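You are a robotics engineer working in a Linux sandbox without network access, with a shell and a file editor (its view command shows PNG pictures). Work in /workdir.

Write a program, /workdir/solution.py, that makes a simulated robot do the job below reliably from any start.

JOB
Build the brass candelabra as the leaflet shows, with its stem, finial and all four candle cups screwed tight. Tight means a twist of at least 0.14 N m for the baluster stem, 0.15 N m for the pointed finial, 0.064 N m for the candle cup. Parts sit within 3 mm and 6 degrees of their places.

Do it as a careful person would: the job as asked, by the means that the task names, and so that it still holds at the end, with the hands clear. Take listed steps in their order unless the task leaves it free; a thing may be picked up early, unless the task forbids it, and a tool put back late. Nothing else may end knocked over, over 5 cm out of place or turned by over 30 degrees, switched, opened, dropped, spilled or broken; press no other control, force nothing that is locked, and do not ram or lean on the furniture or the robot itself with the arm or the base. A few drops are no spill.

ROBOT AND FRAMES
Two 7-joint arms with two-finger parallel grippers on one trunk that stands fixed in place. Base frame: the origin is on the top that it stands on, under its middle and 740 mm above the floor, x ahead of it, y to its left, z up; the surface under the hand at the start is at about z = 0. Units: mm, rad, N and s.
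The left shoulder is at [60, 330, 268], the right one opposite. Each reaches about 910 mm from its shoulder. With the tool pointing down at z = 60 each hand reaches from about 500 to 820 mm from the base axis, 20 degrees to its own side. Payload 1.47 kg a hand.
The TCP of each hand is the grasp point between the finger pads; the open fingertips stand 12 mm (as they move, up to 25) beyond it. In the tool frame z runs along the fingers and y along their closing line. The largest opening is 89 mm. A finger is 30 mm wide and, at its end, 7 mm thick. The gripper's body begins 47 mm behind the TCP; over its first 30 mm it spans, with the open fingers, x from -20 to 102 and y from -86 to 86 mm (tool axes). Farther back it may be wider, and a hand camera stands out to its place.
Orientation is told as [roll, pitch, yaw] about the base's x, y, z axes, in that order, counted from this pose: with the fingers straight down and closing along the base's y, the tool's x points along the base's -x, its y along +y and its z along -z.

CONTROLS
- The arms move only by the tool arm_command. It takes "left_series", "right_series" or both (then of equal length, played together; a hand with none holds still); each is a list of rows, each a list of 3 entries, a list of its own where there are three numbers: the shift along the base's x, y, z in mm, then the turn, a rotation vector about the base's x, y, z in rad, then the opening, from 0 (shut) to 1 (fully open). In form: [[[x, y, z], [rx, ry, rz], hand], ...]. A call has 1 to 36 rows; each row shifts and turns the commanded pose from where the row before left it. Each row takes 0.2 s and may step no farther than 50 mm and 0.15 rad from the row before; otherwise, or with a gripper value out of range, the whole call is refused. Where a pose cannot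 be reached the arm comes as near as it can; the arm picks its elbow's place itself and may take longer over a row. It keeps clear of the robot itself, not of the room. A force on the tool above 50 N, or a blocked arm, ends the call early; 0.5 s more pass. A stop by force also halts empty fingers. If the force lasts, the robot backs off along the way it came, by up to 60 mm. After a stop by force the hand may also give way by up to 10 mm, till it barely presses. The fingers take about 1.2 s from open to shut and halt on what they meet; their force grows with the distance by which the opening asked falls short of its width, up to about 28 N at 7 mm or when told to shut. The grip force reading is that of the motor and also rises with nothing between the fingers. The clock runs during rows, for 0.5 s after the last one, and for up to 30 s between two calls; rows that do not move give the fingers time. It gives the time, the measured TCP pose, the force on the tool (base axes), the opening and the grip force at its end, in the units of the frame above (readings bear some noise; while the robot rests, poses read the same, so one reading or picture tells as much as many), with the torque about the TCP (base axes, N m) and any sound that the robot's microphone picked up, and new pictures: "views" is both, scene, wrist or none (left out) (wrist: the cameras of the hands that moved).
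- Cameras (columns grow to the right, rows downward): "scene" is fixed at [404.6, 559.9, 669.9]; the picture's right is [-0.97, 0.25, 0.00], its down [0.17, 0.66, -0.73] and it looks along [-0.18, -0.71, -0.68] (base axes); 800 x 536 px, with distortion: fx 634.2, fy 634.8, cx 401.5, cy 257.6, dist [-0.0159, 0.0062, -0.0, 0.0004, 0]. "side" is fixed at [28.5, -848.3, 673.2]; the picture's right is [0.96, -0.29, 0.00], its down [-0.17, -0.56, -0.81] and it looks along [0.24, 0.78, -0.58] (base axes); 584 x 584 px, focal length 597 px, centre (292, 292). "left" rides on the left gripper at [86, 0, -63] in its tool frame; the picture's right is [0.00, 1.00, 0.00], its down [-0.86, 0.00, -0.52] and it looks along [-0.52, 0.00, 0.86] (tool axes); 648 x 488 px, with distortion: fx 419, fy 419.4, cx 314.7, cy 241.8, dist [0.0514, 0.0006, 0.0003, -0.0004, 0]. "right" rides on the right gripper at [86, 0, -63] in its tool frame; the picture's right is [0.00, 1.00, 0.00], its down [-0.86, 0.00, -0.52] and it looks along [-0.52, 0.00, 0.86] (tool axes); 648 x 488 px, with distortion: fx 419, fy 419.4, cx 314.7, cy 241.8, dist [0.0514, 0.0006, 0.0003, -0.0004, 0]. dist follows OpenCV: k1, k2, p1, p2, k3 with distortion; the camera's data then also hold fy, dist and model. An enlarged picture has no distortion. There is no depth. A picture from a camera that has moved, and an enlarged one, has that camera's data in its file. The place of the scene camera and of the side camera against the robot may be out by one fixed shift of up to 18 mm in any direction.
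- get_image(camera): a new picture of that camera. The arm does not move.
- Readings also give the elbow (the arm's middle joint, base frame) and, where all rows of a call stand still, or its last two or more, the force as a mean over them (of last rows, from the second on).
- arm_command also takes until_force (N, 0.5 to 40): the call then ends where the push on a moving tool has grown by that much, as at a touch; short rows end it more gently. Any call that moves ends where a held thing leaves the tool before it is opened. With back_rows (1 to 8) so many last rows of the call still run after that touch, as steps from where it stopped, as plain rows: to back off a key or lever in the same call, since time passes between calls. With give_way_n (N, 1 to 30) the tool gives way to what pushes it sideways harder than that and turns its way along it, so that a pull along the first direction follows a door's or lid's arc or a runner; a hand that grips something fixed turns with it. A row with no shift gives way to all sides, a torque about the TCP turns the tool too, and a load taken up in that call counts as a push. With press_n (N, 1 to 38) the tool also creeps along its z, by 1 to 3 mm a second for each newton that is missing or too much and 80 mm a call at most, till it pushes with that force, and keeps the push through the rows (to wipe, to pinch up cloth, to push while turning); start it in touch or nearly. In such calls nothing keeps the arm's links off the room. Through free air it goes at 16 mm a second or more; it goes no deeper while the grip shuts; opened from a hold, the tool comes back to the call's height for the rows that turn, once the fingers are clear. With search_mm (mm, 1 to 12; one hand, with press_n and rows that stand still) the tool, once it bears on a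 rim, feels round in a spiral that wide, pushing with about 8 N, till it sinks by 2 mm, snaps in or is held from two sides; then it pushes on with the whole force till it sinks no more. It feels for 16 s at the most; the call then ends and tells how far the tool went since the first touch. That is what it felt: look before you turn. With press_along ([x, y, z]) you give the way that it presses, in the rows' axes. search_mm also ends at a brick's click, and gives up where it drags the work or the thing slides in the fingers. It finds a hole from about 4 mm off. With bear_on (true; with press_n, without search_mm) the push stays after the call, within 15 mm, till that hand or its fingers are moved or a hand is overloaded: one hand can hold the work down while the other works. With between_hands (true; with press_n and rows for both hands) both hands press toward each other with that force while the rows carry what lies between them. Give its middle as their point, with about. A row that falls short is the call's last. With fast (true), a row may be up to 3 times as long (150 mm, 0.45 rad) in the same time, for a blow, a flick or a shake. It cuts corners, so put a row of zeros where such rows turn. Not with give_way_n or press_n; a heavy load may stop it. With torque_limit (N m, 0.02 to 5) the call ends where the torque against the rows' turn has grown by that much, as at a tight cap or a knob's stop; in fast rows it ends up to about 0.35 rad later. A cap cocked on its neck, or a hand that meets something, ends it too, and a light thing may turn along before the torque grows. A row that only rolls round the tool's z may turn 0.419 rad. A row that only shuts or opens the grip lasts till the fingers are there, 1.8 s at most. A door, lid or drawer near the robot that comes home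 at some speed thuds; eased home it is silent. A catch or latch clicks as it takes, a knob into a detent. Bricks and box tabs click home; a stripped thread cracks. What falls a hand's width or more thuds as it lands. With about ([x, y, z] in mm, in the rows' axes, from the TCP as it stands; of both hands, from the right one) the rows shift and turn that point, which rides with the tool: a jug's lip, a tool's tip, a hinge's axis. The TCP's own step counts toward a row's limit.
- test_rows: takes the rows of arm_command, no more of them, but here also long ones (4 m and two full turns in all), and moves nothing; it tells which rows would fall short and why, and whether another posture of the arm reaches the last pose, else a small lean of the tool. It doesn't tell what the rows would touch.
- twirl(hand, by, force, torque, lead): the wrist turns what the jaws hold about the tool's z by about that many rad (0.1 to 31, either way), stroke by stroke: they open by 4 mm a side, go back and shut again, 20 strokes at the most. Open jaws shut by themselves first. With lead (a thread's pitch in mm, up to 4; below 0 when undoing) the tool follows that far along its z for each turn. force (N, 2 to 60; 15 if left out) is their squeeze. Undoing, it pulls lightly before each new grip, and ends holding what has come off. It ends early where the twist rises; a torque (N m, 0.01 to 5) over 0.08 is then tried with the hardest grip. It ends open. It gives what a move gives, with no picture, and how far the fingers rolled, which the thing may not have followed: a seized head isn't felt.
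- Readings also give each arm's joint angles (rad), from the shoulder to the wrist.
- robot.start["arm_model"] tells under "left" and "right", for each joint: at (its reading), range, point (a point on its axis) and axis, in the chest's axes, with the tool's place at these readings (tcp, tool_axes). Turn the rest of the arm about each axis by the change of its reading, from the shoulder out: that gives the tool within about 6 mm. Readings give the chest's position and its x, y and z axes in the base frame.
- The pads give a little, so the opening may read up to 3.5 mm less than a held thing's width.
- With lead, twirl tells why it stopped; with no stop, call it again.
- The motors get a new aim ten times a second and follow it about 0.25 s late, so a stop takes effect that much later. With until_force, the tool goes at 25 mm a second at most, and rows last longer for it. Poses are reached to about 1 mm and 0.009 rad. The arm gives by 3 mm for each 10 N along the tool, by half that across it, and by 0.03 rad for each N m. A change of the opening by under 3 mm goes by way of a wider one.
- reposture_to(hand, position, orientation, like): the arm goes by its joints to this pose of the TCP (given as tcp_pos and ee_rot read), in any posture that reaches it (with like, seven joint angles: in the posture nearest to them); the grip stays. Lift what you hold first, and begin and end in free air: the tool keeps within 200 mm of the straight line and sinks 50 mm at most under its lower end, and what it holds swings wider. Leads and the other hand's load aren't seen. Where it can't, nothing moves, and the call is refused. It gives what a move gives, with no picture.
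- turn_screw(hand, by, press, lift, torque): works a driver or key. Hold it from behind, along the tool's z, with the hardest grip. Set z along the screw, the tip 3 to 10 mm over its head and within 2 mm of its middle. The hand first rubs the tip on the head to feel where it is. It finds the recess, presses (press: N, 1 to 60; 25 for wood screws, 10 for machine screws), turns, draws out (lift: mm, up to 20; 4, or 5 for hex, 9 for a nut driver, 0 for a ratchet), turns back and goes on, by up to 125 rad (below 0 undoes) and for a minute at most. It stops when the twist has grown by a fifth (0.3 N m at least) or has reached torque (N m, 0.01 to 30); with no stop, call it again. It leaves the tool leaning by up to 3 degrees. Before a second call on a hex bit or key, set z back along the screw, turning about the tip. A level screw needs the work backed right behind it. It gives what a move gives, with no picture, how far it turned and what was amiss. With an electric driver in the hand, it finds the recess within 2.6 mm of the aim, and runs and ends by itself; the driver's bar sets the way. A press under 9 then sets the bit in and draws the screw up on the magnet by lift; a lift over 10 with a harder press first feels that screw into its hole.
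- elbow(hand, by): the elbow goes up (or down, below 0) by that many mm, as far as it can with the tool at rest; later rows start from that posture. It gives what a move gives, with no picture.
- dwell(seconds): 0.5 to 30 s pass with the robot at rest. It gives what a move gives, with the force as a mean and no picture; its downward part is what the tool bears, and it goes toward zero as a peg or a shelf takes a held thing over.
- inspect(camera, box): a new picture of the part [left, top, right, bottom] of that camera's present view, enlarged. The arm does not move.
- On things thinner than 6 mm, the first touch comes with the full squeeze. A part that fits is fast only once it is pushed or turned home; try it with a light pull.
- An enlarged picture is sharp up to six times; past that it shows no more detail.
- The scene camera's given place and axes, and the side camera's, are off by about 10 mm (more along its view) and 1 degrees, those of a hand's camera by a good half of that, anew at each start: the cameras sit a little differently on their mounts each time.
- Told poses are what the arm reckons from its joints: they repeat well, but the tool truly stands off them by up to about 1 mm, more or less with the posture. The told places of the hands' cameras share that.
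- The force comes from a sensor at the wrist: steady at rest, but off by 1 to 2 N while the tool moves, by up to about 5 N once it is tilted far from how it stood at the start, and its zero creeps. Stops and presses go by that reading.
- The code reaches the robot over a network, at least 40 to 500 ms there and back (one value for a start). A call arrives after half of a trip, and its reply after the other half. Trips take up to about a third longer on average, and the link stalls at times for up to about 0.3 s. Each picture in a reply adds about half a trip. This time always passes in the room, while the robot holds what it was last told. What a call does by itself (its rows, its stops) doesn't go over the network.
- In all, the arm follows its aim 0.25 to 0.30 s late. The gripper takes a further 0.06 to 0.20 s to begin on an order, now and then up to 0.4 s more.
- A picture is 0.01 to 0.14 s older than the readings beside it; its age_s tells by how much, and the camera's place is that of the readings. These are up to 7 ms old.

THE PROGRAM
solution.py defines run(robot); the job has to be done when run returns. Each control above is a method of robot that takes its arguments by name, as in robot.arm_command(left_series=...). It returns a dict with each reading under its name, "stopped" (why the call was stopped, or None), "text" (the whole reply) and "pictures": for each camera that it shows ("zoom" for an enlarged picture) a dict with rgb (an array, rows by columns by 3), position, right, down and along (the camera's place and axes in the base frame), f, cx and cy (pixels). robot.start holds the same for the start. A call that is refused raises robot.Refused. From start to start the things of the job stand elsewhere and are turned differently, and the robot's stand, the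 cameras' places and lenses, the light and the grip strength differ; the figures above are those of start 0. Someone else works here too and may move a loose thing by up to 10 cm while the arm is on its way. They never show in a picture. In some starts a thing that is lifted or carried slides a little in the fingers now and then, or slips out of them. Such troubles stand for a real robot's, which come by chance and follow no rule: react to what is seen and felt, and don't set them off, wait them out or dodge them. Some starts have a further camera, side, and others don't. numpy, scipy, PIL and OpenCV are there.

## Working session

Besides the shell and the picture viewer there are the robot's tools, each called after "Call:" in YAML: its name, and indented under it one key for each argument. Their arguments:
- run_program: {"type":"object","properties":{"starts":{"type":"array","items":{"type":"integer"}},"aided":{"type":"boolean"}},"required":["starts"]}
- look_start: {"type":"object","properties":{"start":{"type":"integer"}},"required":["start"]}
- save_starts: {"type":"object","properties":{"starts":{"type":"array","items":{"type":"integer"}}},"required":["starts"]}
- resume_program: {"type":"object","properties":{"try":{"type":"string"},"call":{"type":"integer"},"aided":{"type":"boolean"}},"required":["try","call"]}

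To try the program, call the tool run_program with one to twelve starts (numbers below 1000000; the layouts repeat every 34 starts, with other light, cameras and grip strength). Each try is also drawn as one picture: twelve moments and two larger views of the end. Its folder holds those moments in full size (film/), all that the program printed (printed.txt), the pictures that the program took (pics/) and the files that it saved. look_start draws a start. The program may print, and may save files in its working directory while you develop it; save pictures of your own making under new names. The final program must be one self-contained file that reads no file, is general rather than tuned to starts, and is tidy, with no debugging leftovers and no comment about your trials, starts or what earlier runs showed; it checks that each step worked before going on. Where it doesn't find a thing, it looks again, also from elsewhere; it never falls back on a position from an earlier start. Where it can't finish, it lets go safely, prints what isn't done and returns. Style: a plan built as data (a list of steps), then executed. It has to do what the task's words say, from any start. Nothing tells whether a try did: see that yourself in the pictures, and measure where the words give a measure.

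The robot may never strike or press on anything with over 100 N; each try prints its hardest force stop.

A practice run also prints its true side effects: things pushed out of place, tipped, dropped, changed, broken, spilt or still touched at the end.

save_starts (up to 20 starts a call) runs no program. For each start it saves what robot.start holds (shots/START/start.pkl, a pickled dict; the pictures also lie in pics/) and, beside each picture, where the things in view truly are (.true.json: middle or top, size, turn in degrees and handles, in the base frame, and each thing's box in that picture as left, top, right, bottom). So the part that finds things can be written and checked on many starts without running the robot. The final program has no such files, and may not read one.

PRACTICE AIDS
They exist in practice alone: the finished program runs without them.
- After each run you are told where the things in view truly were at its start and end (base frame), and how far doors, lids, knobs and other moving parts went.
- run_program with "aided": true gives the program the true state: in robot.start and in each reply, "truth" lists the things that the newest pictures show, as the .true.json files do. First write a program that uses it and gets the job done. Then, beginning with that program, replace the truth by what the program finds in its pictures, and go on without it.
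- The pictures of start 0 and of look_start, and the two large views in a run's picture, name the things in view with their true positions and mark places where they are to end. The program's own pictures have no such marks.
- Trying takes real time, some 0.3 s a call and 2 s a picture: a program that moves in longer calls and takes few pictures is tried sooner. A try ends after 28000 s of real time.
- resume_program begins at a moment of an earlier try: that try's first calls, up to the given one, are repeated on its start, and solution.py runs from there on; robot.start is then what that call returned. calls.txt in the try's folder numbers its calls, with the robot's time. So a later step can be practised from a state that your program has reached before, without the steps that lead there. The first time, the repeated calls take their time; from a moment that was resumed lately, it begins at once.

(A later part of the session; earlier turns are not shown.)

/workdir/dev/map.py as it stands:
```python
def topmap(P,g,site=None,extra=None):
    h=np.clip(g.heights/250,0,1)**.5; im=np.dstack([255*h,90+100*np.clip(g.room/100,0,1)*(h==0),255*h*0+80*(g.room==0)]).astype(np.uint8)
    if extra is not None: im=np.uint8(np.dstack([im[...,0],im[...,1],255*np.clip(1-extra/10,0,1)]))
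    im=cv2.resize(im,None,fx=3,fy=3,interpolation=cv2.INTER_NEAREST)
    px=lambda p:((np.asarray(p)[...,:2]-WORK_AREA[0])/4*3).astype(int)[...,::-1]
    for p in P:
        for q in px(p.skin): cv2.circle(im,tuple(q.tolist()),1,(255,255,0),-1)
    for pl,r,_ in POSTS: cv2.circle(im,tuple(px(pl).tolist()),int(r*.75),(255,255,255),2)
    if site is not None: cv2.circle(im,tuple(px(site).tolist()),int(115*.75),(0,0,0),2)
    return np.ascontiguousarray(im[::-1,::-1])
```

```bash
cd /workdir && cat src/l_build.py
```

```text
# ---------------------------------------------------------------- building

@dataclass(frozen=True)
class Joint:
    """How a part joins its host."""
    host: str
    seats: list  # the part's poses in the host's frame
    depth: float  # how far it goes down over the stud or into the hole
    pitch: float = 0.0
    turns: float = 0.0
    twist: float = 0.0  # N m that count as tight
    press: float = 0.0  # N with which the foot is held down meanwhile


JOINTS = {
    "stem": Joint("foot", [pose(33.7 * Z)], 14.3, pitch=1.25, turns=4.6, twist=0.14, press=6),
    "hub": Joint("stem", [pose(105.2 * Z)], 29.8),
    "finial": Joint("hub", [pose(18 * Z)], 11.8, pitch=1.0, turns=5.8, twist=0.15, press=6),
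    "arm": Joint("hub", [pose(HOLE_CIRCLE * quarter @ X + Z, quarter) for quarter in QUARTERS], 17.0),
    "pan": Joint("arm", [pose((ARM_REACH, 0, 46))], 12.0),
    "cup": Joint("pan", [pose(1.3 * Z)], 10.7, pitch=1.0, turns=3.0, twist=0.064, press=3),
}
TIPS = (HOLE_CIRCLE + ARM_REACH) * np.array([quarter @ X for quarter in QUARTERS])
IN_THE_WAY = {"stem": 0, "hub": 90, "finial": 90, "arm": 135, "pan": 160, "cup": 160}  # nearer to the site, a part would be shut in
PROBES = [np.zeros(3)] + [radius * turn(Z * (k + 0.3) * 2 * np.pi / count) @ X for radius, count in ((1.2, 5), (2.4, 9)) for k in range(count)]


class Builder(Handler):
    """The steps of the plan."""

    def site_costs(self, places):
        """How much trouble it would be to build at each place."""
        tips = places[:, None, None] + np.array([TIPS @ turn(Z * by).T for by in STEPS_ROUND[:6]])[..., :2]
        costs = cramped(tips).sum(2).min(1) + 8 * ramp(150 - self.ground.at(self.ground.elbow_room, places), 0, 40)
        for part in self.loose():
            if part.kind != "foot":
                beyond = {"pan": 90, "cup": 90, "arm": 45}.get(part.kind, 0)
                costs += np.min([ramp(apart(places, hand.chain.shoulder) + beyond, 610, 660)
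                                 + (not 200 < apart(part.centre, hand.chain.shoulder) < 700) for hand in self.hands], 0)
                costs += (1.5 if part.kind == "arm" else 1) * (apart(places, part.centre) < IN_THE_WAY[part.kind])
        return costs

    def choose_site(self):
        """Takes the foot's own place for the site, unless another one is clearly better."""
        foot, places = self.the("foot"), self.ground.places[::3, ::3].reshape(-1, 2)
        places = places[(self.ground.at(self.ground.room, places) > 66) & (apart(places, foot.centre) < 400)]
        places = np.r_[[foot.centre[:2]], places]
        crowd = sum(cKDTree(part.skin[:, :2]).query(places)[0] < 68 for part in self.loose() if part is not foot)
        costs, lifted = self.site_costs(places), Goal(spun(pose(foot.frame[:3, 3] + 60 * Z)), lambda grasp, tools: 0)
        carried = np.any([(apart(places, hand.chain.shoulder) < HEAVY_REACH - 20)
                          & bool(self.planner(foot).transfer([hand], foot, lifted)) for hand in self.hands], 0)
        costs[1:] += (1.5 + apart(places, foot.centre) / 200 + crowd + 50 * ~carried)[1:]
        costs[0] += 100 * (foot.tilt > 0.1)
        self.site = places[costs.argmin()]
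        note("SITE", foot.centre, costs[0], self.site, costs.min())  # DEV

    def clear_site(self):
        """Sets aside the parts that the candelabra would shut in."""
        moves = apart(self.the("foot").centre, self.site) > 5
        for part in sorted(self.loose(), key=lambda part: -part.centre[2]):
            if part.kind != "foot" and (apart(part.centre, self.site) < IN_THE_WAY[part.kind]
                                        or moves and apart(part.skin, self.site).min() < 68):
                self.uncover(part)
                self.set_aside(part)

    def stand_foot(self):
        """Brings the foot to the site, carrying it just over what lies between."""
        foot = self.the("foot")
        if apart(foot.centre, self.site) > 5 and not foot.mounted:
            self.uncover(foot)
            goal = Goal(spun(pose((*self.site, 0))), lambda grasp, tools: only(lean_of(tools) < 1.1))
            hand = self.plan_and_pick(foot, goal)
            if hand:
                planner, load = self.planner(foot), apply(hand.hold, foot.shape.skin)
                target = pose((*self.site, 0), upended(foot.frame, Z))
                for height in (20, 40, 65, 95):
                    way = [shifted(frame, (height - frame[2, 3]) * Z) @ inverse(hand.hold) for frame in (foot.frame, target)]
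                    if planner.follow(hand, *way, hand.joints, float(hand.gap), load)[1] < 9 and hand.can_move(*way):
                        hand.way_out = []
                        hand.go(*way, step=15)
                        self.check_grasp(hand)
                        break
                else:
                    target = self.carry(hand, goal).goal
                self.lower_and_release(hand, target)
        foot.mounted, self.site = True, foot.centre[:2]

    def the(self, kind):
        """The part of a kind that is to be dealt with next."""
        parts = self.loose(kind) or self.mounted(kind)[:COUNTS[kind] == 1]
        if not parts:
            raise Lost(f"no {kind} is to be seen")
        return min(parts, key=lambda part: (self.troubles(part), 0 if self.site is None else apart(part.centre, self.site)))

    def seats(self, kind):
        """The hosts of the parts of this kind, each with the pose that such a part is to have."""
        return [(host, host.frame @ seat) for host in self.mounted(JOINTS[kind].host) for seat in JOINTS[kind].seats]

    def free_seats(self, kind):
        return [(host, seat) for host, seat in self.seats(kind)
                if all(apart(part.frame[:3, 3], seat[:3, 3]) > 12 for part in self.mounted(kind))]

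    def seat_of(self, part):
        seat = min((seat for _, seat in self.seats(part.kind)), key=lambda seat: apart(seat[:3, 3], part.frame[:3, 3]))
        return pose(seat[:3, 3], upended(seat if part.kind == "arm" else part.frame, Z))

    def seat_goal(self, kind):
        joint, frames = JOINTS[kind], [pose(seat[:3, 3], upended(seat, Z)) for _, seat in self.free_seats(kind)]
        frames = frames if kind == "arm" else [frame for seat in frames for frame in spun(seat)]
        costs = np.array([cramped(apply(frame, TIPS)).sum() if kind == "hub" else 0 for frame in frames])
        lean = 0.15 if joint.pitch or kind == "arm" else 0.9
        return Goal(frames, lambda grasp, tools: only((grasp.pinch.use == "fit") & (lean_of(tools) < lean)), costs - costs.min(), joint.depth)

    def locate_host(self, hand, host, point):
        """Looks closely at a part of the candelabra, and lets the others follow what is seen."""
        views = self.look(hand, (point + host.centre) / 2, 0.55 * host.shape.span + 14)
        slack = (4, 4, 2, 1.5, 1.5, 4) if host.kind == "arm" else (4, 4, 1.5, 0.1, 0.1, 10)
        seen = self.refit(host, views, slack, reach=(8, 4, 2, 1))
        if seen.support < FOUND:
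            raise Lost(f"the {host.kind} is not where it was")
        if host.kind in ("arm", "pan"):
            axis, tip = self.mounted("hub")[0].centre, JOINTS["pan"].seats[0][:3, 3] * (host.kind == "arm")
            self.move_candelabra(by=bearing(turn(-Z * bearing(apply(host.frame, tip) - axis)) @ (apply(seen.frame, tip) - axis)))
        self.move_candelabra((seen.frame - host.frame)[:3, 3] * [1, 1, 0])
        if host.kind == "hub":
            by = bearing(host.frame[:3, :3].T @ seen.frame[:3, 0])
            self.move_candelabra(by=(by + np.pi / 4) % (np.pi / 2) - np.pi / 4)
            seen.frame[:3, :3] = host.frame[:3, :3]
        host.frame = seen.frame

    def insert(self, hand, goal):
        """Brings the part in the hand over its stud or into its hole, as far as it goes without turning."""
        part, joint = hand.held, JOINTS[hand.held.kind]
        aim = self.carry(hand, goal).goal[:3, 3]

        def nearest_seat():
            return min(self.free_seats(part.kind), key=lambda entry: apart(entry[1][:3, 3], aim))

        for probes in (PROBES[:6], PROBES):
            self.locate_host(hand, nearest_seat()[0], aim)
            seat = nearest_seat()[1]
            seat = pose(seat[:3, 3], upended(seat if part.kind == "arm" else part.frame, Z))
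            end = seat @ inverse(hand.hold)
            crowding = self.planner(part).crowding(end, float(hand.gap), needed=(0, 1))
            if np.isinf(crowding + goal.tool_costs(self.grasp_of(hand)).min()):
                raise Setback(f"the {part.kind} cannot be fitted as it is held")
            hand.go(shifted(end, (joint.depth + 15) * Z), step=20)
            for probe in probes:
                if self.sink(hand, shifted(end, probe), joint):
                    part.mounted = True
                    return
            hand.go(shifted(end, (joint.depth + 55) * Z), step=15, settle=1)
            self.check_grasp(hand)
        raise Setback(f"the {part.kind} does not go on")

    def sink(self, hand, end, joint):
        """Lowers the part towards its seat, giving way where it rubs; tells whether it got there."""
        start = shifted(end, (joint.depth + 2.5) * Z)
        hand.go(shifted(hand.tool, max(0, (start - hand.tool)[2, 3]) * Z), start, step=5, settle=1)
        hand.go(start, settle=2)
        rest, stop = hand.force, joint.pitch * joint.turns
        for guard in (4, 5, 7, 9):
            aside = GIVE * (hand.force - rest) * [1, 1, 0]
            hand.command([(aside, np.zeros(3))] + [(-1.5 * Z, np.zeros(3))] * int((hand.tool - end)[2, 3] / 1.5 + 3), until_force=guard)
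            left = (hand.tool - end)[2, 3]
            note("SINK", left.round(1), hand.force - rest, (hand.tool - end)[:2, 3])  # DEV
            if left < stop + 2 or (left > joint.depth - 2 and guard > 4):
                break
        return left < stop + 3

    def screw(self, hand, part, turns):
        """Turns the part in the hand by about so many turns and on till it is tight, then lets go."""
        joint, turned_by, top = JOINTS[part.kind], 0.0, hand.tool[2, 3]
        hand.held, part.checked = None, False
        while not part.tight and turned_by < (joint.turns + 2.5) * 2 * np.pi:
            if hand.roll_room(1) < 1.2:
                self.regrip(hand, hand.roll_room(-1) - 0.35, top - joint.pitch * min(turns, turned_by / (2 * np.pi)))
            free_run = (turns - 0.35) * 2 * np.pi - turned_by
            by = min(hand.roll_room(1) - 0.35, free_run if free_run > 0.4 else 3)
            ran = hand.roll(by, step=0.41 if free_run > 0.4 else 0.1, axis=-Z, press_n=4, torque_limit=joint.twist + 0.02)
            turned_by += by
            note("STROKE", round(turned_by / 2 / np.pi, 2), hand.tool[:3, 3], hand.force, hand.torque)  # DEV
            if not ran:
                self.regrip(hand, max(0.2, 2 - hand.roll_room(1)), top - joint.pitch * min(turns, turned_by / (2 * np.pi)))
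                part.tight = self.tighten(hand, joint)
        hand.set_gap(hand.pinch.width + 14)
        if not part.tight:
            raise Setback(f"the {part.kind} does not get tight")

    def regrip(self, hand, back, height):
        """Opens the fingers, rolls back and shuts them again at this height."""
        hand.set_gap(hand.pinch.width + 10)
        hand.roll(-back, axis=-Z, lift=height + 1 - hand.tool[2, 3])
        rest = hand.force
        hand.set_gap(0)
        if abs(hand.gap - hand.pinch.width) > 4.5:
            hand.set_gap(hand.pinch.width + 14)
            raise Setback("the part is no longer between the fingers")
        hand.command([(GIVE * (hand.force - rest) * [1, 1, 0], np.zeros(3))])

    def tighten(self, hand, joint):
        """Turns on in small steps till the twist stays well above what is asked; tells whether it did."""
        rest, twists, aim = hand.torque[2], [0.0], 2 * joint.twist
        hand.command([Hand.STILL] * 4, press_n=joint.press)
        for _ in range(20):
            by = np.clip((aim - twists[-1]) / 3, 0.025, 0.07) if twists[-1] < aim else 0
            hand.command([(np.zeros(3), -Z * by), Hand.STILL, Hand.STILL])
            twists.append(hand.torque[2] - rest)
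            note("TWIST", round(twists[-1], 2), hand.force)  # DEV
            if min(twists[-2:]) > 0.85 * aim or min(twists[-4:]) > joint.twist + 0.04:
                return True
        return np.median(twists[-6:]) > joint.twist + 0.02

    def check_seat(self, hand, part):
        """Looks whether a part that has been let go sits as it should; if it is off its seat, it counts as loose again."""
        joint, seat = JOINTS[part.kind], self.seat_of(part)
        views = self.look(hand, apply(seat, part.shape.middle), 0.55 * part.shape.span + 18)
        slack, fits = (4, 4, 3, 2, 2, 4 if part.kind == "arm" else 10), []
        for share in (0, 0.5, 1):
            part.frame = shifted(seat, share * joint.depth * Z)
            fits.append(self.refit(part, views, slack, reach=(6, 3, 1.5, 1)))
        seen = max(fits, key=lambda seen: seen.support)
        off = (seen.frame - seat)[:3, 3]
        note("SEAT", part.kind, off, round(np.degrees(seen.tilt), 1), round(seen.support, 2))  # DEV
        part.frame = seen.frame if seen.support > FOUND else seat
        if seen.support > FOUND and abs(off[2] - 0.5) < 2.7 + (joint.depth if joint.pitch else 0) and seen.tilt < 0.09:
            part.tight &= off[2] < 3
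            if part.kind in ("stem", "hub", "finial"):
                part.frame = pose(seat[:3, 3] + off[2] * Z * (off[2] > 3), upended(seen.frame, Z))
                self.move_candelabra(off * [1, 1, 0])
        elif not part.tight:
            part.mounted = False
            raise (Setback if seen.support > FOUND else Lost)(f"the {part.kind} does not sit in its place")
        part.checked = True

    def back_off(self, hand, part):
        hand.go(shifted(hand.tool, (JOINTS[part.kind].depth + 55) * Z), step=15, settle=1)
        self.check_seat(hand, part)

    def mount(self, kind, count):
        """Puts a part on the candelabra, so that it has so many of that kind, and screws it tight if it has a thread."""
        joint = JOINTS[kind]
        if len(self.mounted(kind)) < count:
            part, goal = self.the(kind), self.seat_goal(kind)
            hand = self.take(part, goal)
            self.insert(hand, goal)
            if joint.pitch and lean_of(hand.tool) < 0.05 and apart(hand.tool[:3, 3], part.frame[:3, 3]) < 2.5:
                self.screw(hand, part, joint.turns)
            else:
                hand.let_go(self.grasp_of(hand).gap)
            self.back_off(hand, part)
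        for part in self.mounted(kind):
            if not part.checked or (joint.pitch and not part.tight):
                self.revisit(part)

    def revisit(self, part):
        """Goes back to a part on the candelabra, to check its seat and to turn it till it is tight."""
        joint, pinch = JOINTS[part.kind], PINCHES[part.kind][0]
        grasp = Grasp(pinch.from_above(), pinch)
        goal = Goal(spun(pose(self.seat_of(part)[:3, 3])), lambda grasp, tools: 0, depth=joint.depth)
        routes = [self.planner(part).bring(hand, part, grasp, goal) for hand in self.hands]
        for route in sorted(filter(None, routes), key=lambda route: route.cost):
            hand = route.hand
            hand.opening = grasp.gap / FULL_GAP
            if self.enter(route):
                self.check_seat(hand, part)
                if joint.pitch and not part.tight:
                    self.grip(hand, part, pose(part.frame[:3, 3], route.goal[:3, :3]) @ grasp.tool, pinch)
                    self.screw(hand, part, max(0, (part.frame - self.seat_of(part))[2, 3] / joint.pitch - 1.5))
                    self.back_off(hand, part)
                    if not part.tight:
                        raise Setback(f"the {part.kind} is not screwed home")
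                return
        raise Setback(f"there is no way to the {part.kind}")

    def free_hands(self):
        """Sets down what the hands hold and takes them up."""
        for hand in sorted(self.hands, key=lambda hand: hand.presents):
            if hand.held:
                hand.presents = False
                self.set_down(hand)
            elif hand.opening == 0:
                hand.set_gap(hand.gap + 14)
            self.rise(hand)

    def withdraw(self):
        for hand in self.hands:
            self.park(hand)

    def give_up(self):
        """Lowers what is still held till it touches something, lets it go, and takes the hands out of the way."""
        for hand in self.hands:
            with contextlib.suppress(Setback, self.robot.Refused):
                if hand.held:
                    hand.move(shifted(hand.tool, -hand.held.skin[:, 2].min() * Z), step=5, guard=6)
                    hand.let_go(hand.gap + 14)
                self.park(hand)

    def perform(self, action, *arguments):
        """Does one step of the plan, starting it anew after a setback; tells whether it is done."""
        for attempt in range(1, TRIES + 1):
            try:
                self.free_hands()
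                if self.stale and action not in ("make_room", "withdraw"):
                    self.take_stock()
                getattr(self, action)(*arguments)
                return True
            except (Setback, self.robot.Refused) as setback:
                print(f"{action}{arguments}: {setback}")
                note("SETBACK", action, arguments, setback)  # DEV
                self.stale |= isinstance(setback, Lost) or attempt % 4 == 0
                if attempt % 5 == 0:
                    self.dead_ends.clear()
        return False


TRIES = 14
PLAN = [
    ("make_room",),
    ("choose_site",),
    ("clear_site",),
    ("stand_foot",),
    ("mount", "stem", 1),
    ("mount", "hub", 1),
    ("mount", "finial", 1),
    *[("mount", kind, count) for kind in ("arm", "pan", "cup") for count in (1, 2, 3, 4)],
    ("withdraw",),
]


def run(robot):
    builder = Builder(robot)
    for number, step in enumerate(PLAN):
        note("STEP", step)  # DEV
        if not builder.perform(*step):
            if not builder.perform("withdraw"):
                builder.give_up()
            print("Not done:", *PLAN[number:-1])
            return
    print("The candelabra is built.")
```

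```bash
cd /workdir && cat dev/lg.sh; grep -n "SITE\|STOCK\|SETBACK\|STEP" runs/017_start78/log.txt | cut -c1-220 | head -70; ls runs/017_start78 | head -30
```

```text
#!/bin/bash
# lg.sh RUN FROMCALL TOCALL [raw]
f=/workdir/runs/$1/log.txt
python3 - "$f" "$2" "$3" "$4" <<'PY'
import sys,re
f,a,b,raw=sys.argv[1:5]
for l in open(f):
    m=re.match(r'\[(\d+)s c(\d+) r\d+\] (.*)',l)
    if not m: print(l.rstrip()); continue
    t,c,x=m.groups()
    if not int(a)<=int(c)<=int(b) or x.startswith('test every'): continue
    if x.startswith('  .'):
        if not raw: continue
        if raw!='q': x=re.sub(r" q \[[^\]]*?(\S+?) *\]",r" q7 \1",x)
        x=x.replace(', ',' ').replace('stopped in row','STOP')
    elif not raw and x.startswith(('TWIST','STROKE')): continue
    print(t,'c'+c,re.sub(r' +',' ',x).replace('[ ','[').replace(' ]',']')[:260])
PY
3:[0s c0 r0] STEP ('make_room',)
7:[3s c3 r4] STEP ('choose_site',)
52:[120s c79 r297] STOCK 16 [('foot', [234, 280, 24], 0, 0.4), ('stem', [462, 548, 68], 0, 0.36), ('pan', [204, 100, 20], 0, 0.29), ('pan', [294, 32, 21], 0, 0.27), ('pan', [283, 111, 20], 0, 0.27), ('pan', [215, 21, 21]
53:[120s c79 r302] SITE [234.44 280.4   24.05] 9.446487 [428. 412.] 3.6702797
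54:[120s c79 r302] STEP ('clear_site',)
55:[120s c79 r302] STEP ('stand_foot',)
56:[120s c79 r303] STEP ('mount', 'stem', 1)
152:[280s c155 r585] STEP ('mount', 'hub', 1)
215:[373s c213 r744] STEP ('mount', 'finial', 1)
345:[551s c310 r1126] STEP ('mount', 'arm', 1)
408:[648s c368 r1327] STEP ('mount', 'arm', 2)
581:[850s c493 r1755] SETBACK mount ('arm', 2) the arm does not go on
632:[920s c538 r1895] STEP ('mount', 'arm', 3)
771:[1095s c648 r2281] STEP ('mount', 'arm', 4)
813:[1153s c685 r2416] STEP ('mount', 'pan', 1)
853:[1212s c721 r2542] STEP ('mount', 'pan', 2)
896:[1264s c760 r2663] STEP ('mount', 'pan', 3)
940:[1319s c799 r2796] STEP ('mount', 'pan', 4)
978:[1374s c833 r2913] STEP ('mount', 'cup', 1)
1055:[1485s c896 r3203] STEP ('mount', 'cup', 2)
1148:[1616s c971 r3523] STEP ('mount', 'cup', 3)
1246:[1746s c1048 r3873] STEP ('mount', 'cup', 4)
1320:[1864s c1118 r4080] SETBACK mount ('cup', 4) there is no way to take the cup there
1394:[1977s c1188 r4297] SETBACK mount ('cup', 4) there is no way to take the cup there
1469:[2098s c1259 r4540] SETBACK mount ('cup', 4) there is no way to take the cup there
1544:[2216s c1330 r4764] SETBACK mount ('cup', 4) there is no way to take the cup there
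1589:[2328s c1405 r5003] STOCK 16 [('cup', [361, 100, 21], 0, 0.34)]
1663:[2474s c1475 r5287] SETBACK mount ('cup', 4) there is no way to take the cup there
1737:[2603s c1545 r5546] SETBACK mount ('cup', 4) there is no way to take the cup there
1810:[2712s c1614 r5776] SETBACK mount ('cup', 4) there is no way to take the cup there
1883:[2827s c1683 r6019] SETBACK mount ('cup', 4) there is no way to take the cup there
1928:[2939s c1758 r6273] STOCK 16 [('cup', [200, -140, 21], 0, 0.27)]
2002:[3093s c1828 r6570] SETBACK mount ('cup', 4) there is no way to take the cup there
2019:[3122s c1843 r6631] SETBACK mount ('cup', 4) the cup has slipped out of the fingers
2066:[3232s c1920 r6892] STOCK 16 [('cup', [567, -447, 33], 110, 0.16)]
2075:[3263s c1928 r6952] SETBACK mount ('cup', 4) the cup is no longer where it was
2121:[3373s c2004 r7189] STOCK 16 [('cup', [565, -448, 40], 98, 0.17)]
2131:[3412s c2013 r7250] SETBACK mount ('cup', 4) the cup is no longer where it was
2177:[3526s c2089 r7500] STOCK 16 [('cup', [558, 216, 50], 153, 0.15)]
2178:[3526s c2089 r7502] SETBACK mount ('cup', 4) there is no way to take the cup there
2179:[3526s c2089 r7504] SETBACK mount ('cup', 4) there is no way to take the cup there
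calls.txt
film
film.png
fits
log.txt
pics
printed.txt
solution.py
stock0.pkl
stock1.pkl
stock2.pkl
stock3.pkl
stock4.pkl
stock5.pkl
```

```bash
cd /workdir && cat src/f_find.py src/g_ground.py
```

```text
# ---------------------------------------------------------------- finding the parts

WORK_AREA = np.array([[-40, -500], [680, 660]])
COUNTS = {"foot": 1, "stem": 1, "pan": 4, "hub": 1, "finial": 1, "cup": 4, "arm": 4}
USUAL_RATING = {"foot": 0.056, "stem": 0.125, "pan": 0.082, "hub": 0.072, "finial": 0.2, "cup": 0.125, "arm": 0.14}
PEG_TOP = 16.0


def laid_flat(view, image, height, step):
    """The image as it falls on a level plane over the work area, in cells of `step` mm (x down, y across)."""
    camera = inverse(view.camera)
    to_camera = np.c_[step * camera[:3, 1], step * camera[:3, 0], apply(camera, np.r_[WORK_AREA[0], height])]
    scale = image.shape[1] / view.size[0]
    to_pixels = np.r_[np.c_[np.diag(view.focal) * scale, (view.centre + 0.5) * scale - 0.5], [Z]] @ to_camera
    size = (np.diff(WORK_AREA, axis=0)[0, ::-1] // step).astype(int)
    return cv2.warpPerspective(image, to_pixels, size, flags=cv2.INTER_LINEAR | cv2.WARP_INVERSE_MAP)


class BrassVolume:
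    """For every small cell over the table, the share of the views that see brass through it."""

    STEP, LOW = 2.0, np.r_[WORK_AREA[0], -6]

    def __init__(self, views):
        votes = []
        for view in views:
            brass = cv2.morphologyEx(view.brass(), cv2.MORPH_CLOSE, np.ones((3, 3)))
            weight = (0.5 + 0.5 * np.maximum(brass, view.table())) * view.lens.beside_fingers
            votes.append(np.uint8(255 * np.dstack([brass * weight, weight])))
        levels = []
        for height in np.arange(self.LOW[2], 150, self.STEP):
            total = sum(laid_flat(view, vote, height, self.STEP).astype(np.uint16) for view, vote in zip(views, votes))
            levels.append(np.uint8(total[..., 0] * np.float32(250) / (total[..., 1] + 130)))
        self.cells = np.stack(levels, -1)

    def at(self, points):
        index = np.moveaxis((points - np.float32(self.LOW)) / self.STEP + 0.5, -1, 0).astype(np.intp)
        return self.cells.ravel()[np.ravel_multi_index(index, self.cells.shape, mode="clip")] / np.float32(250)

    def seeds(self):
        return np.argwhere(self.cells[::2, ::2, ::2] > 120) * 2 * self.STEP + self.LOW

    def erase(self, shape, frame):
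        """Takes a part that has been found out of the volume."""
        seeds = np.argwhere(self.cells > 60)
        seeds = seeds[np.linalg.norm(seeds * self.STEP + self.LOW - apply(frame, shape.middle), axis=1) < shape.span]
        explained = shape.distance(apply(inverse(frame), seeds * self.STEP + self.LOW)) < 3
        self.cells[tuple(seeds[explained].T)] = 60

    def match(self, shape, rotations, positions, count):
        """How well each pose fits: brass inside the shape and none just outside it."""
        scores = []
        probes = np.float32([shape.inside[:count], shape.outside[:count]]).reshape(-1, 3)
        for i in range(0, len(positions), 2000):
            points = probes @ np.float32(rotations[i:i + 2000]).transpose(0, 2, 1) + np.float32(positions[i:i + 2000, None])
            values = self.at(points).reshape(len(points), 2, -1).mean(2)
            sunk = np.maximum(-points[:, :points.shape[1] // 2, 2].min(1) - 2, 0)
            scores.append(values[:, 0] - values[:, 1] - 0.02 * sunk)
        return np.concatenate(scores)

    def climb(self, shape, frame, freedom, random):
        """Improves a pose by random trials; freedom scales the three shifts and the three turns."""
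        centre, rotation = apply(frame, shape.middle), frame[:3, :3]
        for size in np.geomspace(3, 0.6, 7):
            trials = random.normal(size=(60, 6)) * freedom * size * np.r_[1, 1, 1, [3 / shape.span] * 3]
            trials[0] = 0
            rotations = turn(trials[:, 3:]) @ rotation
            scores = self.match(shape, rotations, centre + trials[:, :3] - rotations @ shape.middle, 300)
            best = trials[np.argsort(-scores)[:5]].mean(0)
            centre, rotation = centre + best[:3], turn(best[3:]) @ rotation
        return float(scores.max()), pose(centre - rotation @ shape.middle, rotation)

    def upright_poses(self, kind):
        seeds = self.seeds()
        spots = np.unique(seeds[seeds[:, 2] < 40, :2], axis=0)
        positions = np.concatenate([np.c_[spots, np.full(len(spots), z)] for z in ((0, PEG_TOP) if kind == "pan" else (0,))])
        return np.broadcast_to(np.eye(3), (len(positions), 3, 3)), positions

    def tumbled_poses(self, kind, random):
        """For the cells that stand out most in each patch of the table, the turns that suit them best."""
        shape, seeds = SHAPES[kind], self.seeds()
        seeds = seeds[(seeds[:, 2] > 0) & (seeds[:, 2] < 60)]
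        ring = 0.6 * shape.girth * np.array([turn(Z * k * np.pi / 4) @ X for k in range(8)])
        standing_out = self.at(seeds) - self.at(seeds[:, None] + ring).mean(1)
        seeds = seeds[np.argsort(-standing_out)[:np.sum(standing_out > 0.1)]]
        patch = seeds[:, :2] // 16 @ [1, 1000]
        seeds = seeds[np.sort(np.concatenate([np.flatnonzero(patch == label)[:6] for label in np.unique(patch)] + [[]]).astype(int))[:900]]
        turns = Rotation.random(4000 if kind == "arm" else 400, rng=random).as_matrix()
        probes = np.float32((shape.inside[:16] - shape.heart) @ turns.transpose(0, 2, 1))
        best = np.array([np.argsort(-self.at(probes + np.float32(seed)).sum(1))[:30] for seed in seeds], int).ravel()
        return turns[best], np.repeat(seeds, 30, 0) - turns[best] @ shape.heart

    def candidates(self, kind, upright, wanted):
        """The best distinct poses for a kind of part, standing upright or lying anyhow, with their scores."""
        shape, random = SHAPES[kind], np.random.default_rng(0)
        rotations, positions = self.upright_poses(kind) if upright else self.tumbled_poses(kind, random)
        if not len(positions):
            return []
        freedom = np.array([1, 1, 0, 0, 0, 0] if upright else [1] * 6)
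        best = distinct(kind, self.match(shape, rotations, positions, 100), rotations, positions, 14, wanted * (2 if upright else 8))
        scores, frames = map(np.array, zip(*(self.climb(shape, pose(positions[i], rotations[i]), freedom, random) for i in best)))
        return [(scores[i], frames[i]) for i in distinct(kind, scores, frames[:, :3, :3], frames[:, :3, 3], 10, wanted)]


def distinct(kind, scores, rotations, positions, spacing, count):
    """The numbers of the best poses, leaving out those that are much like a better one."""
    marks = np.array([(0, 0, 0), (ARM_REACH, 0, 58), (55, 0, 4)] if kind == "arm" else [(0, 0, 0), (0, 0, max(SHAPES[kind].height, 30))])
    marks = marks @ rotations.transpose(0, 2, 1) + positions[:, None]
    left, chosen = np.argsort(-scores), []
    while len(left) and len(chosen) < count:
        chosen.append(left[0])
        left = left[np.linalg.norm(marks[left] - marks[left[0]], axis=2).max(1) > spacing]
    return chosen


@dataclass(eq=False)
class Part:
    kind: str
    frame: np.ndarray
    support: float = 0.0
    mounted: bool = False
    tight: bool = False
    checked: bool = False  # seen in its seat since it was last let go

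    @property
    def shape(self):
        return SHAPES[self.kind]

    @property
    def centre(self):
        return apply(self.frame, self.shape.middle)

    @property
    def skin(self):
        return apply(self.frame, self.shape.skin)

    @property
    def tilt(self):
        return angle(self.frame[:3, 2], Z)

    def overlaps(self, other):
        if length(self.centre - other.centre) > (self.shape.span + other.shape.span) / 2:
            return False
        return any((first.shape.distance(apply(inverse(first.frame), second.skin)) < 1.5).mean() > 0.22
                   for first, second in ((self, other), (other, self)))


def views_of(part, views):
    """Cut-outs of up to eight views that show the part clear of the fingers, the closest first."""
    probes = part.skin[:20, None]
    shown = [view for view in views if view.sees(probes).all() and view.sample(view.lens.beside_fingers, probes).min() > 0.5]
    shown.sort(key=lambda view: -view.pixels_per_mm(part.centre))
    return [view.cropped(part.centre, 0.8 * part.shape.span + 10) for view in shown[:8]]


def best_fit(kind, frame, views, slack, **options):
    """Fits a part to the views, trying several turns where its holes or scallops make that matter."""
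    repeat, tries = {"hub": (np.pi / 2, 5), "pan": (np.pi / 6, 2)}.get(kind, (0, 1))
    starts = [frame @ pose(rotation=turn(Z * repeat * k / tries)) for k in range(tries)]
    frame, support = max((fit(SHAPES[kind], start, views, slack, **options) for start in starts), key=lambda fitted: fitted[1])
    return Part(kind, shifted(frame, max(0, -apply(frame, SHAPES[kind].points)[:, 2].min()) * Z), support)


def find_parts(views, wanted, known=()):
    """Looks in the views for so many parts of each kind, apart from the known ones; the plainest are taken first."""
    volume, found = BrassVolume(views), []
    for part in known:
        volume.erase(part.shape, part.frame)
    for (upright, needed), kind in itertools.product(((True, 0.55), (False, 0.6), (False, 0.55), (True, 0.4), (False, 0.4)), wanted):
        missing = wanted[kind] - sum(part.kind == kind for part in found)
        if not missing or (upright and kind == "arm"):
            continue
        rated = []
        for score, frame in volume.candidates(kind, upright, missing + 3):
            slack = (2, 2, 1, 0.1, 0.1, 10) if upright else (2, 2, 3, 5, 5, 5)
            part = best_fit(kind, frame, views_of(Part(kind, frame), views), slack, reach=(4, 2), play=0.6)
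            rated.append((score * part.support / USUAL_RATING[kind], part))
        for rating, part in sorted(rated, key=lambda entry: -entry[0]):
            if DEBUG is not None:  # DEV
                DEBUG.append((rating, part))  # DEV
            if missing and rating > needed and not any(part.overlaps(other) for other in [*known, *found]):
                found.append(part)
                volume.erase(part.shape, part.frame)
                missing -= 1
    return found


# ---------------------------------------------------------------- everything else on the table

POSTS = {(60, 330): 68, (60, -330): 68, (0, 0): 52}  # the robot's own, and how far from their axes it keeps its grippers
LEAFLET_SLOPE = 1.8  # the leaflets stand at the back, leaning away from the robot


def plane_sweep(views, levels, step):
    """For each level and cell: how many views see it, the share that see bare table through it, and how their colours differ."""
    images = []
    for view in views:
        table, light = view.table(), np.log(cv2.GaussianBlur(np.float32(view.rgb[..., 1]), (0, 0), 1.2) + 6)
        light -= np.median(light[table > 0.5]) if table.mean() > 0.02 else np.median(light)
        colour = np.dstack([cv2.GaussianBlur(view.hues(), (0, 0), 1) * np.float32([3, 2]),
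                            3.1 * light - 2.5 * cv2.GaussianBlur(light, (0, 0), 4)])
        image = np.dstack([colour, (colour ** 2).sum(2), table, np.ones_like(table)]) * view.lens.beside_fingers[..., None]
        images.append(cv2.resize(image, None, fx=0.5, fy=0.5, interpolation=cv2.INTER_AREA))
    result = []
    for height in levels:
        total = sum(laid_flat(view, image, height, step) for view, image in zip(views, images))
        count = np.maximum(total[..., 5], 1)
        spread = (total[..., 3] - (total[..., :3] ** 2).sum(2) / count + 0.15) / np.maximum(count - 1, 0.3)
        result.append((count, total[..., 4] / count, cv2.blur(np.sqrt(np.maximum(spread, 0)), (3, 3))))
    return np.moveaxis(result, 1, 0)


class Ground:
    """A height map of what stands on the table besides the parts."""

    STEP = 4.0

    def __init__(self, views, parts):
        levels = np.r_[0:60:4, 60:270:8]
        count, bare, spread = plane_sweep(views, levels, self.STEP)
        solid = np.cumprod((bare[1:] < 0.15) & (count[1:] > 1.5), axis=0).sum(0)
        hull = ndimage.median_filter(levels[np.cumprod(bare[1:] < 0.15, axis=0).sum(0)], 3)
        spread += 0.0002 * levels[:, None, None] + (np.arange(len(levels))[:, None, None] > solid)
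        heights = ndimage.median_filter(levels[np.where(spread.min(0) < 0.45, spread.argmin(0), solid)], 3)
        tall = ndimage.binary_dilation(cv2.blur(np.float32(heights > 80), (15, 15)) > 0.3, iterations=6)
        self.places = grid(*map(np.arange, heights.shape)) * self.STEP + WORK_AREA[0]
        leaflets = ndimage.binary_dilation(tall, iterations=12) & (self.places[..., 0] > 400) & ndimage.binary_opening(hull > 4, iterations=6)
        leaflets = ndimage.binary_dilation(np.cumsum(ndimage.binary_dilation(leaflets, np.ones((1, 7))), axis=0) > 0)
        slopes = np.minimum(LEAFLET_SLOPE * self.STEP * (np.cumsum(leaflets, axis=0) + 0.5), levels[-1])
        heights = np.where(leaflets, slopes, np.where(tall, hull, heights))

        covered = cKDTree(np.concatenate([part.skin[:, :2] for part in parts] + [[(-1e3, 0)]])).query(self.places)[0] < 7
        heights = heights[tuple(ndimage.distance_transform_edt(covered, return_distances=False, return_indices=True))]
        self.heights = np.where(covered, ndimage.minimum_filter(heights, 3), heights)
        unsure = (count[0] < 2.5) | (self.places[..., 0] < 10)
        for place in POSTS:
            unsure |= apart(self.places, place) < 82
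        self.heights[unsure] = 0
        border = np.pad(np.zeros_like(unsure[:-1, 1:-1]), ((0, 1), (1, 1)), constant_values=True)
        self.room = self.STEP * ndimage.distance_transform_edt(~(border | unsure | ndimage.binary_opening(self.heights > 2)))
        self.elbow_room = self.STEP * ndimage.distance_transform_edt(~(border | ndimage.binary_opening(self.heights > 130, iterations=2)))
        lowest = ndimage.minimum_filter(self.heights, 3)
        self.points = np.concatenate([np.insert(self.places[(self.heights >= z) & (lowest <= z)], 2, z, 1)[::1 if z < 50 else 3]
                                      for z in levels[2:]])

    def at(self, values, places):
        index = np.moveaxis((np.asarray(places)[..., :2] - WORK_AREA[0]) / self.STEP, -1, 0)
        return ndimage.map_coordinates(values, index, order=0, mode="nearest")
```

```bash
cd /workdir && cat dev/hooks.py dev/st.py dev/dry2.py; grep -n "SITE" runs/01[2-7]*/log.txt | cut -c1-200
```

```text
# ---- dev hooks
import os, pickle, time, traceback
np.set_printoptions(precision=2,suppress=True,linewidth=200)
DEBUG=None
class _D: log=None; t=0; calls=0; t0=time.time(); n=0; surveys=0
def note(*a):
    if _D.log is None: _D.log=open('log.txt','w')
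    print(f"[{_D.t:.0f}s c{_D.calls} r{time.time()-_D.t0:.0f}]",*a,file=_D.log,flush=True)
def trace(hand,r):
    _D.t=r['t']; extra=[l[:150] for l in r['text'].split('\n') if not l.startswith(('left_','right_','chest','t:'))] if _D.calls else []
    note('  .',hand.side[0],r[hand.side+'_tcp_pos'],np.array(r[hand.side+'_ee_rot']),'F',r[hand.side+'_force'],'T',r[hand.side+'_wrist_torque'],'g',r[hand.side+'_finger_gap'],'q',hand.joints,*extra)
def describe(x):
    if isinstance(x,Transfer): return f"{x.part.kind} {x.part.centre.round()} tilt {np.degrees(x.part.tilt):.0f} pinch {PINCHES[x.part.kind].index(x.grasp.pinch)} cost {x.cost:.1f} fetch {describe(x.fetch)} bring {describe(x.bring)}"
    return f"{x.hand.side[0]}{x.end[:3,3].round()} lean {np.degrees(lean_of(x.end)):.0f} c{x.cost:.1f}"
def keep(bench,views):
    note('STOCK',len(bench.parts),[(p.kind,p.centre.round().astype(int).tolist(),int(np.degrees(p.tilt)),round(p.support,2)) for p in bench.loose()])
    pickle.dump(dict(parts=[(p.kind,p.frame,p.support,p.mounted) for p in bench.parts],ground=bench.ground.__dict__,
        lens={h.side:h.lens.__dict__ for h in bench.hands},views=[dict(v.__dict__,rgb=cv2.imencode('.jpg',v.rgb,[1,95])[1],lens='left' if v.lens is bench.hands[0].lens else 'right') for v in views]),open(f'stock{_D.surveys}.pkl','wb')); _D.surveys+=1
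def record(part,seen,views,tag='fit',axes=np.eye(3)):
    _D.n+=1; d=(seen.centre-part.centre)@axes; w=np.degrees(rotation_vector(seen.frame[:3,:3]@part.frame[:3,:3].T))@axes
    note(tag.upper(),_D.n,part.kind,'at',seen.frame[:3,3],'moved',d,w,'support',round(seen.support,2))
    os.makedirs('fits',exist_ok=True); ims=[]
    for v in views[:2]:
        im=v.rgb.copy(); p,a,o=visible_edges(part.shape,seen.frame,v)
        for uv in (v.project(p) if len(p) else []): cv2.circle(im,tuple((uv*8).round().astype(int).tolist()),8,(255,0,0),-1,cv2.LINE_AA,3)
        ims.append(cv2.resize(im,(648,488)))
    if ims: cv2.imwrite(f'fits/{_D.n:03d}_{tag}_{part.kind}.jpg',np.hstack(ims)[:,:,::-1])
    pickle.dump(dict(kind=part.kind,guess=part.frame,seen=seen.frame,axes=axes,views=[dict(v.__dict__,rgb=cv2.imencode('.jpg',v.rgb,[1,95])[1],screens=np.float16(v.screens),load=np.float16(v.load),lens=dict(mount=v.lens.mount,table_tint=v.lens.table_tint)) for v in views]),open(f'fits/{_D.n:03d}.pkl','wb'))
class _Count:
    def __init__(s,r): s._r=r; s.start=r.start; s.Refused=r.Refused
    def __getattr__(s,k):
        f=getattr(s._r,k)
        def g(**a):
            _D.calls+=1
            return f(**a)
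        return g
_run=run
def run(robot):
    try: _run(_Count(robot))
    except Exception: note(traceback.format_exc()); raise
exec(open('/workdir/dev/data.py').read())
exec(open('/workdir/dev/map.py').read().split("if __name__")[0])
def stock(run,n=0,views=False):
    d=pickle.load(open(f'/workdir/runs/{run}/stock{n}.pkl','rb'))
    P=[Part(k,f,s,m) for k,f,s,m in d['parts']]; g=Ground.__new__(Ground); g.__dict__.update(d['ground'])
    if not views: return P,g
    L={}
    for s in d['lens']: L[s]=Lens(); L[s].__dict__.update(d['lens'][s])
    vs=[]
    for v in d['views']:
        w=View.__new__(View); w.__dict__.update(v); w.rgb=cv2.imdecode(v['rgb'],1); w.lens=L[v['lens']]; vs.append(w)
    return P,g,vs
import sys
__name__='x'
exec(open('/workdir/dev/plantest.py').read())
def scene(d):
    if d.startswith('009'):
        P=pickle.load(open(f'/workdir/runs/{d}/parts.pkl','rb')); g=pickle.load(open(f'/workdir/runs/{d}/ground.pkl','rb'))
        g.elbow_room=g.STEP*ndimage.distance_transform_edt(~(np.pad(np.zeros_like(g.heights[:-1,1:-1]>0),((0,1),(1,1)),constant_values=True)|ndimage.binary_opening(g.heights>130,iterations=2)))
        return P,g
    s=pickle.load(open(f'/workdir/runs/{d}/stock0.pkl','rb'))
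    g=Ground.__new__(Ground); g.__dict__.update(s['ground']); return [Part(k,f,u,m) for k,f,u,m in s['parts']],g
ALL=RUNS+['011_start6']+[f'012_start{s}' for s in (106,110,112,119,123)]
if sys.argv[1] in '01':
  for d in (sys.argv[2:] or ALL[int(sys.argv[1])::2]):
    print(d); t0=time.time(); dry(*scene(d)); print('  ',round(time.time()-t0),'s',flush=True)
runs/012_start103/log.txt:53:[121s c79 r233] SITE [319.59 -48.99  24.08] 0.0 [319.59 -48.99] 0.0
runs/012_start106/log.txt:55:[114s c81 r225] SITE [388.02   2.94  24.52] 2.5 [344.  28.] 1.7532831
runs/012_start110/log.txt:55:[113s c81 r228] SITE [317.21 138.6   24.08] 3.5 [320. 208.] 3.497021
runs/012_start112/log.txt:54:[119s c80 r218] SITE [234.79 279.76  24.03] 9.354927 [428. 412.] 3.670654
runs/012_start119/log.txt:55:[109s c81 r221] SITE [321.64  46.19  24.18] 3.0 [356.  64.] 1.6935035
runs/012_start123/log.txt:55:[111s c81 r214] SITE [341.44 -56.26  24.06] 3.0 [284. -20.] 1.8396508
runs/014_start140/log.txt:55:[119s c81 r217] SITE [388.57   2.41  24.25] 2.5 [344.  28.] 1.7569579
runs/014_start144/log.txt:54:[119s c80 r220] SITE [316.61 138.39  24.05] 3.5 [320. 208.] 3.498204
runs/014_start145/log.txt:53:[109s c79 r212] SITE [140.61  32.56  24.12] 12.0 [344.  40.] 3.5176153
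runs/014_start146/log.txt:77:[133s c103 r232] SITE [234.52 280.53  24.06] 9.438531 [428. 412.] 3.669584
runs/014_start157/log.txt:55:[130s c81 r220] SITE [340.45 -54.88  24.05] 3.0 [284. -20.] 1.8317837
runs/014_start159/log.txt:54:[112s c80 r209] SITE [294.42 -29.53  24.04] 2.0 [294.42 -29.53] 2.0
runs/017_start101/log.txt:53:[111s c79 r274] SITE [187.99 -67.68  24.07] 7.641865 [248. -68.] 3.120872
runs/017_start62/log.txt:55:[117s c81 r299] SITE [307.53 197.81  24.02] 2.3602405 [307.53 197.81] 2.3602405
runs/017_start68/log.txt:55:[113s c81 r282] SITE [247.26 -24.64  24.05] 4.4161253 [260.   4.] 2.6678538
runs/017_start75/log.txt:55:[124s c81 r291] SITE [146.57  68.05  24.11] 11.825312 [260.  64.] 2.06751
runs/017_start78/log.txt:53:[120s c79 r302] SITE [234.44 280.4   24.05] 9.446487 [428. 412.] 3.6702797
runs/017_start85/log.txt:55:[114s c81 r299] SITE [322.    45.93  24.05] 3.0 [356.  64.] 1.6925076
```

```bash
cd /workdir && cat dev/plantest.py; grep -A6 "SITE" runs/014_start146/log.txt | cut -c1-250; grep -A6 "SITE" runs/012_start112/log.txt | cut -c1-250; cat src/c_kin.py
```

```text
exec(open('/workdir/dev/data.py').read())
exec(open('/workdir/dev/hooks.py').read())
trace=lambda *a:None
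note=lambda *a:print('  ',*a,flush=True)
THR=float(os.environ.get("THR",3.5))
class R: start=pickle.load(open('/workdir/shots/0/start.pkl','rb'))
class Dry(Builder):
    def pick(s,t):
        note('PICK',describe(t)) if t.cost>THR or (THR<4 and (t.bring.end[2,3]<100 or t.bring.end[2,3]>290)) else 0
        h=t.fetch.hand; g=s.other(h); g.held=None; g.presents=False
        h.held,h.hold,h.pinch=t.part,inverse(t.grasp.tool),t.grasp.pinch; h.gap=np.array(h.pinch.width); h.tool=t.fetch.end; h.joints=h.chain.posture(h.tool); return True
    def enter(s,r): return True
    def check_grasp(s,h): pass
    def lower_and_release(s,h,f): h.held.frame=f; h.held=None
    def mount(s,kind,count):
        part,goal=s.the(kind),s.seat_goal(kind); h=s.take(part,goal); part.frame=s.carry(h,goal).goal; part.mounted=True; h.held=None
def _go(s,*f,**k):
    s.tool=f[-1]
    if s.held: s.held.frame=s.tool@s.hold
Hand.go=_go; Hand.can_move=lambda *a:True
_note=note; note=lambda *a: _note(*a) if a[0]!='BRING' else 0
def dry(P,g):
    b=Dry(R); b.parts=P; b.ground=g; b.stale=False
    for step in PLAN[1:-1]:
        try: getattr(b,step[0])(*step[1:])
        except Setback as e: print('   SETBACK',step,e); break
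if __name__=='__main__':
  for d in RUNS[int(sys.argv[1])::2]:
    P=pickle.load(open(f'/workdir/runs/{d}/parts.pkl','rb')); g=pickle.load(open(f'/workdir/runs/{d}/ground.pkl','rb')); print(d); t0=time.time()
    g.elbow_room=g.STEP*ndimage.distance_transform_edt(~(np.pad(np.zeros_like(g.heights[:-1,1:-1]>0),((0,1),(1,1)),constant_values=True)|ndimage.binary_opening(g.heights>130,iterations=2)))
    dry(P,g); print('  ',round(time.time()-t0),'s',flush=True)
[133s c103 r232] SITE [234.52 280.53  24.06] 9.438531 [428. 412.] 3.669584
[133s c103 r232] STEP ('clear_site',)
[133s c103 r232] STEP ('stand_foot',)
[133s c103 r233] PICK foot [235. 281.  24.] tilt 0 pinch 1 cost 4.4 fetch l[233. 283.  66.] lean 15 c1.3 bring l[425. 414.  65.] lean 15 c0.4
[166s c104 r256]   . r [156.8, -821.2, 466.8] [0.1  0.01 1.99] F [-1.0, 5.9, 1.4] T [-0.72, -0.13, 0.14] g 88.8 q [-1.22  0.19 -0.13  1.12 -0.07  1.8  -0.21] stops so far: 13, the hardest at 86 N stopped (right hand): the force on the tool passed its
[168s c105 r259]   . r [137.4, -722.5, 450.1] [-0.    0.    1.77] F [-0.2, 0.2, -0.2] T [-0.02, -0.02, 0.01] g 88.8 q [-1.4  -0.18  0.02  1.59  0.01  1.73 -0.01] stops so far: 13, the hardest at 86 N
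[169s c106 r260]   . r [47.3, -730.6, 449.9] [-0.   -0.    1.54] F [0.0, 0.1, -0.1] T [-0.01, 0.01, 0.0] g 88.8 q [-1.47 -0.18 -0.11  1.59 -0.02  1.73  0.01] stops so far: 13, the hardest at 86 N
[119s c80 r218] SITE [234.79 279.76  24.03] 9.354927 [428. 412.] 3.670654
[119s c80 r218] STEP ('clear_site',)
[119s c80 r218] STEP ('stand_foot',)
[119s c80 r218] PICK foot [235. 280.  24.] tilt 0 pinch 1 cost 4.2 fetch r[237. 280.  66.] lean 30 c0.2 bring r[427. 410.  66.] lean 30 c0.7
[149s c81 r240]   . r [244.6, 187.8, 329.6] [-0.    0.52 -0.  ] F [-0.1, 0.3, -0.3] T [-0.03, -0.01, 0.0] g 88.9 q [ 1.06  0.49 -0.07  1.13  0.48  1.8  -2.09]
[149s c82 r241] test every row is in reach
[151s c83 r243]   . r [277.9, 280.0, 135.5] [0.   0.52 0.  ] F [0.2, 0.0, -0.4] T [0.01, 0.06, -0.01] g 18.7 q [ 1.06  0.99  0.01  0.84  0.45  1.57 -2.14] right joints allow a turn about the tool's z of: [5.236, -1.047]

# ---------------------------------------------------------------- kinematics

class Chain:
    """Forward and inverse kinematics of one arm, for many poses at once."""

    def __init__(self, start, side):
        model, chest = start["arm_model"][side], np.array(start["chest position"])
        self.at, self.limits = np.array(model["at"]), np.array(model["range"]).T
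        self.points, self.axes = np.array(model["point"]) + chest, unit(np.array(model["axis"]))
        self.tool = pose(np.array(model["tcp"]) + chest, nearest_rotation(np.array(model["tool_axes"]).T))
        self.cross = np.array([np.cross(np.eye(3), axis) for axis in self.axes])
        self.shoulder = self.points[0]

    def forward(self, joints):
        """Tool poses, and the point and axis of every joint."""
        count = len(joints)
        rotation, origin = np.tile(np.eye(3), (count, 1, 1)), np.zeros((count, 3))
        points, axes = np.empty((count, 7, 3)), np.empty((count, 7, 3))
        for i, cross in enumerate(self.cross):
            points[:, i], axes[:, i] = rotation @ self.points[i] + origin, rotation @ self.axes[i]
            by = (joints[:, i] - self.at[i])[:, None, None]
            rotation = rotation @ (np.eye(3) + np.sin(by) * cross + (1 - np.cos(by)) * (cross @ cross))
            origin = points[:, i] - rotation @ self.points[i]
        frames = np.tile(np.eye(4), (count, 1, 1))
        frames[:, :3, :3], frames[:, :3, 3] = rotation, origin
        return frames @ self.tool, points, axes

    def solve(self, frames, seeds, steps=20):
        """Newton's method from the seeds, whose third joint is kept; gives the joints and whether each pose was reached."""
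        joints = np.array(seeds, float)
        for _ in range(steps):
            tools, points, axes = self.forward(joints)
            error = np.c_[(frames[:, :3, 3] - tools[:, :3, 3]) / 300,
                          rotation_vector(frames[:, :3, :3] @ tools[:, :3, :3].transpose(0, 2, 1))]
            jacobian = np.concatenate([np.cross(axes, tools[:, None, :3, 3] - points) / 300, axes], 2)
            jacobian[:, 2] = 0
            if np.abs(error).max() < 1e-3:
                break
            normal = jacobian.transpose(0, 2, 1) @ jacobian + 2e-4 * np.eye(6)
            change = (jacobian @ np.linalg.solve(normal, error[..., None]))[..., 0]
            joints += change / np.maximum(1, np.abs(change).max(1, keepdims=True) / 0.5)
            joints[:, 0::2] = (joints[:, 0::2] + np.pi) % (2 * np.pi) - np.pi
        inside = ((joints > self.limits[0] + 0.06) & (joints < self.limits[1] - 0.06)).all(1)
        return joints, inside & (np.abs(error).max(1) < 2e-3)

    def strain(self, joints):
        """How awkward postures are: the plain one has the elbow up and the wrist bent, but not turned."""
        margin = np.minimum(joints - self.limits[0], self.limits[1] - joints)
        return (0.6 * np.abs(joints[:, 2]) + 0.5 * np.abs(joints[:, 4]) + 3 * np.maximum(0, np.abs(joints[:, 4]) - 2)
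                + 4 * np.maximum(0, 0.4 - joints[:, 5]) + 50 * (joints[:, 5] < 0.1)
                + 4 * np.maximum(0, 0.35 - margin).sum(1) + np.maximum(0, joints[:, 3] - 2.6))

    def solve_anew(self, frames):
        """Several postures for each pose, from seeds with the elbow and the wrist set differently, and which of them reach it."""
        wrists = frames[:, :3, 3] - 220 * frames[:, :3, 2] - self.shoulder
        seeds = np.tile([[-0.7 * elbow, 0, elbow, 1.3, wrist, bend, 0.0] for elbow, wrist, bend in
                         ((0, 0, 1.2), (0, 1.5, 1), (0, -1.5, 1), (0.7, 0, 1.2), (-0.7, 0, 1.2))], (len(frames), 1, 1))
        seeds[..., 0] += self.axes[0, 2] * np.arctan2(wrists[:, 1], wrists[:, 0])[:, None]
        frames, seeds, shape = np.repeat(frames, seeds.shape[1], 0), seeds.reshape(-1, 7), seeds.shape
        tools, _, axes = self.forward(seeds)
        seeds[:, 6] = np.arctan2((np.cross(tools[:, :3, 0], frames[:, :3, 0]) * axes[:, 6]).sum(1), (tools * frames)[:, :3, 0].sum(1))
        joints, reached = self.solve(frames, seeds)
        return joints.reshape(shape), reached.reshape(shape[:2])

    def posture(self, frame):
        """The least awkward posture that reaches a pose."""
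        joints, reached = self.solve_anew(frame[None])
        return joints[0, np.argmin(self.strain(joints[0]) + 100 * ~reached[0])]

    def links(self, joints):
        """For each posture, the centres of balls that fill the arm's links from the elbow on, then the gripper and its camera."""
        tools, points, axes = self.forward(joints)
        forearm = axes[:, 4] * np.sign(((points[:, 3] - points[:, 4]) * axes[:, 4]).sum(1))[:, None]
        corners = [points[:, 2], points[:, 3], points[:, 4] + 260 * forearm, points[:, 4], points[:, 6]]
        balls = [a + share * (b - a) for (a, b), count in zip(itertools.pairwise(corners), (1, 2, 5, 2))
                 for share in np.arange(1, count + 1) / count]
        return np.stack(balls + [tools[:, :3] @ point for point in ((0, 0, -110, 1), (86, 0, -80, 1))], 1)
```

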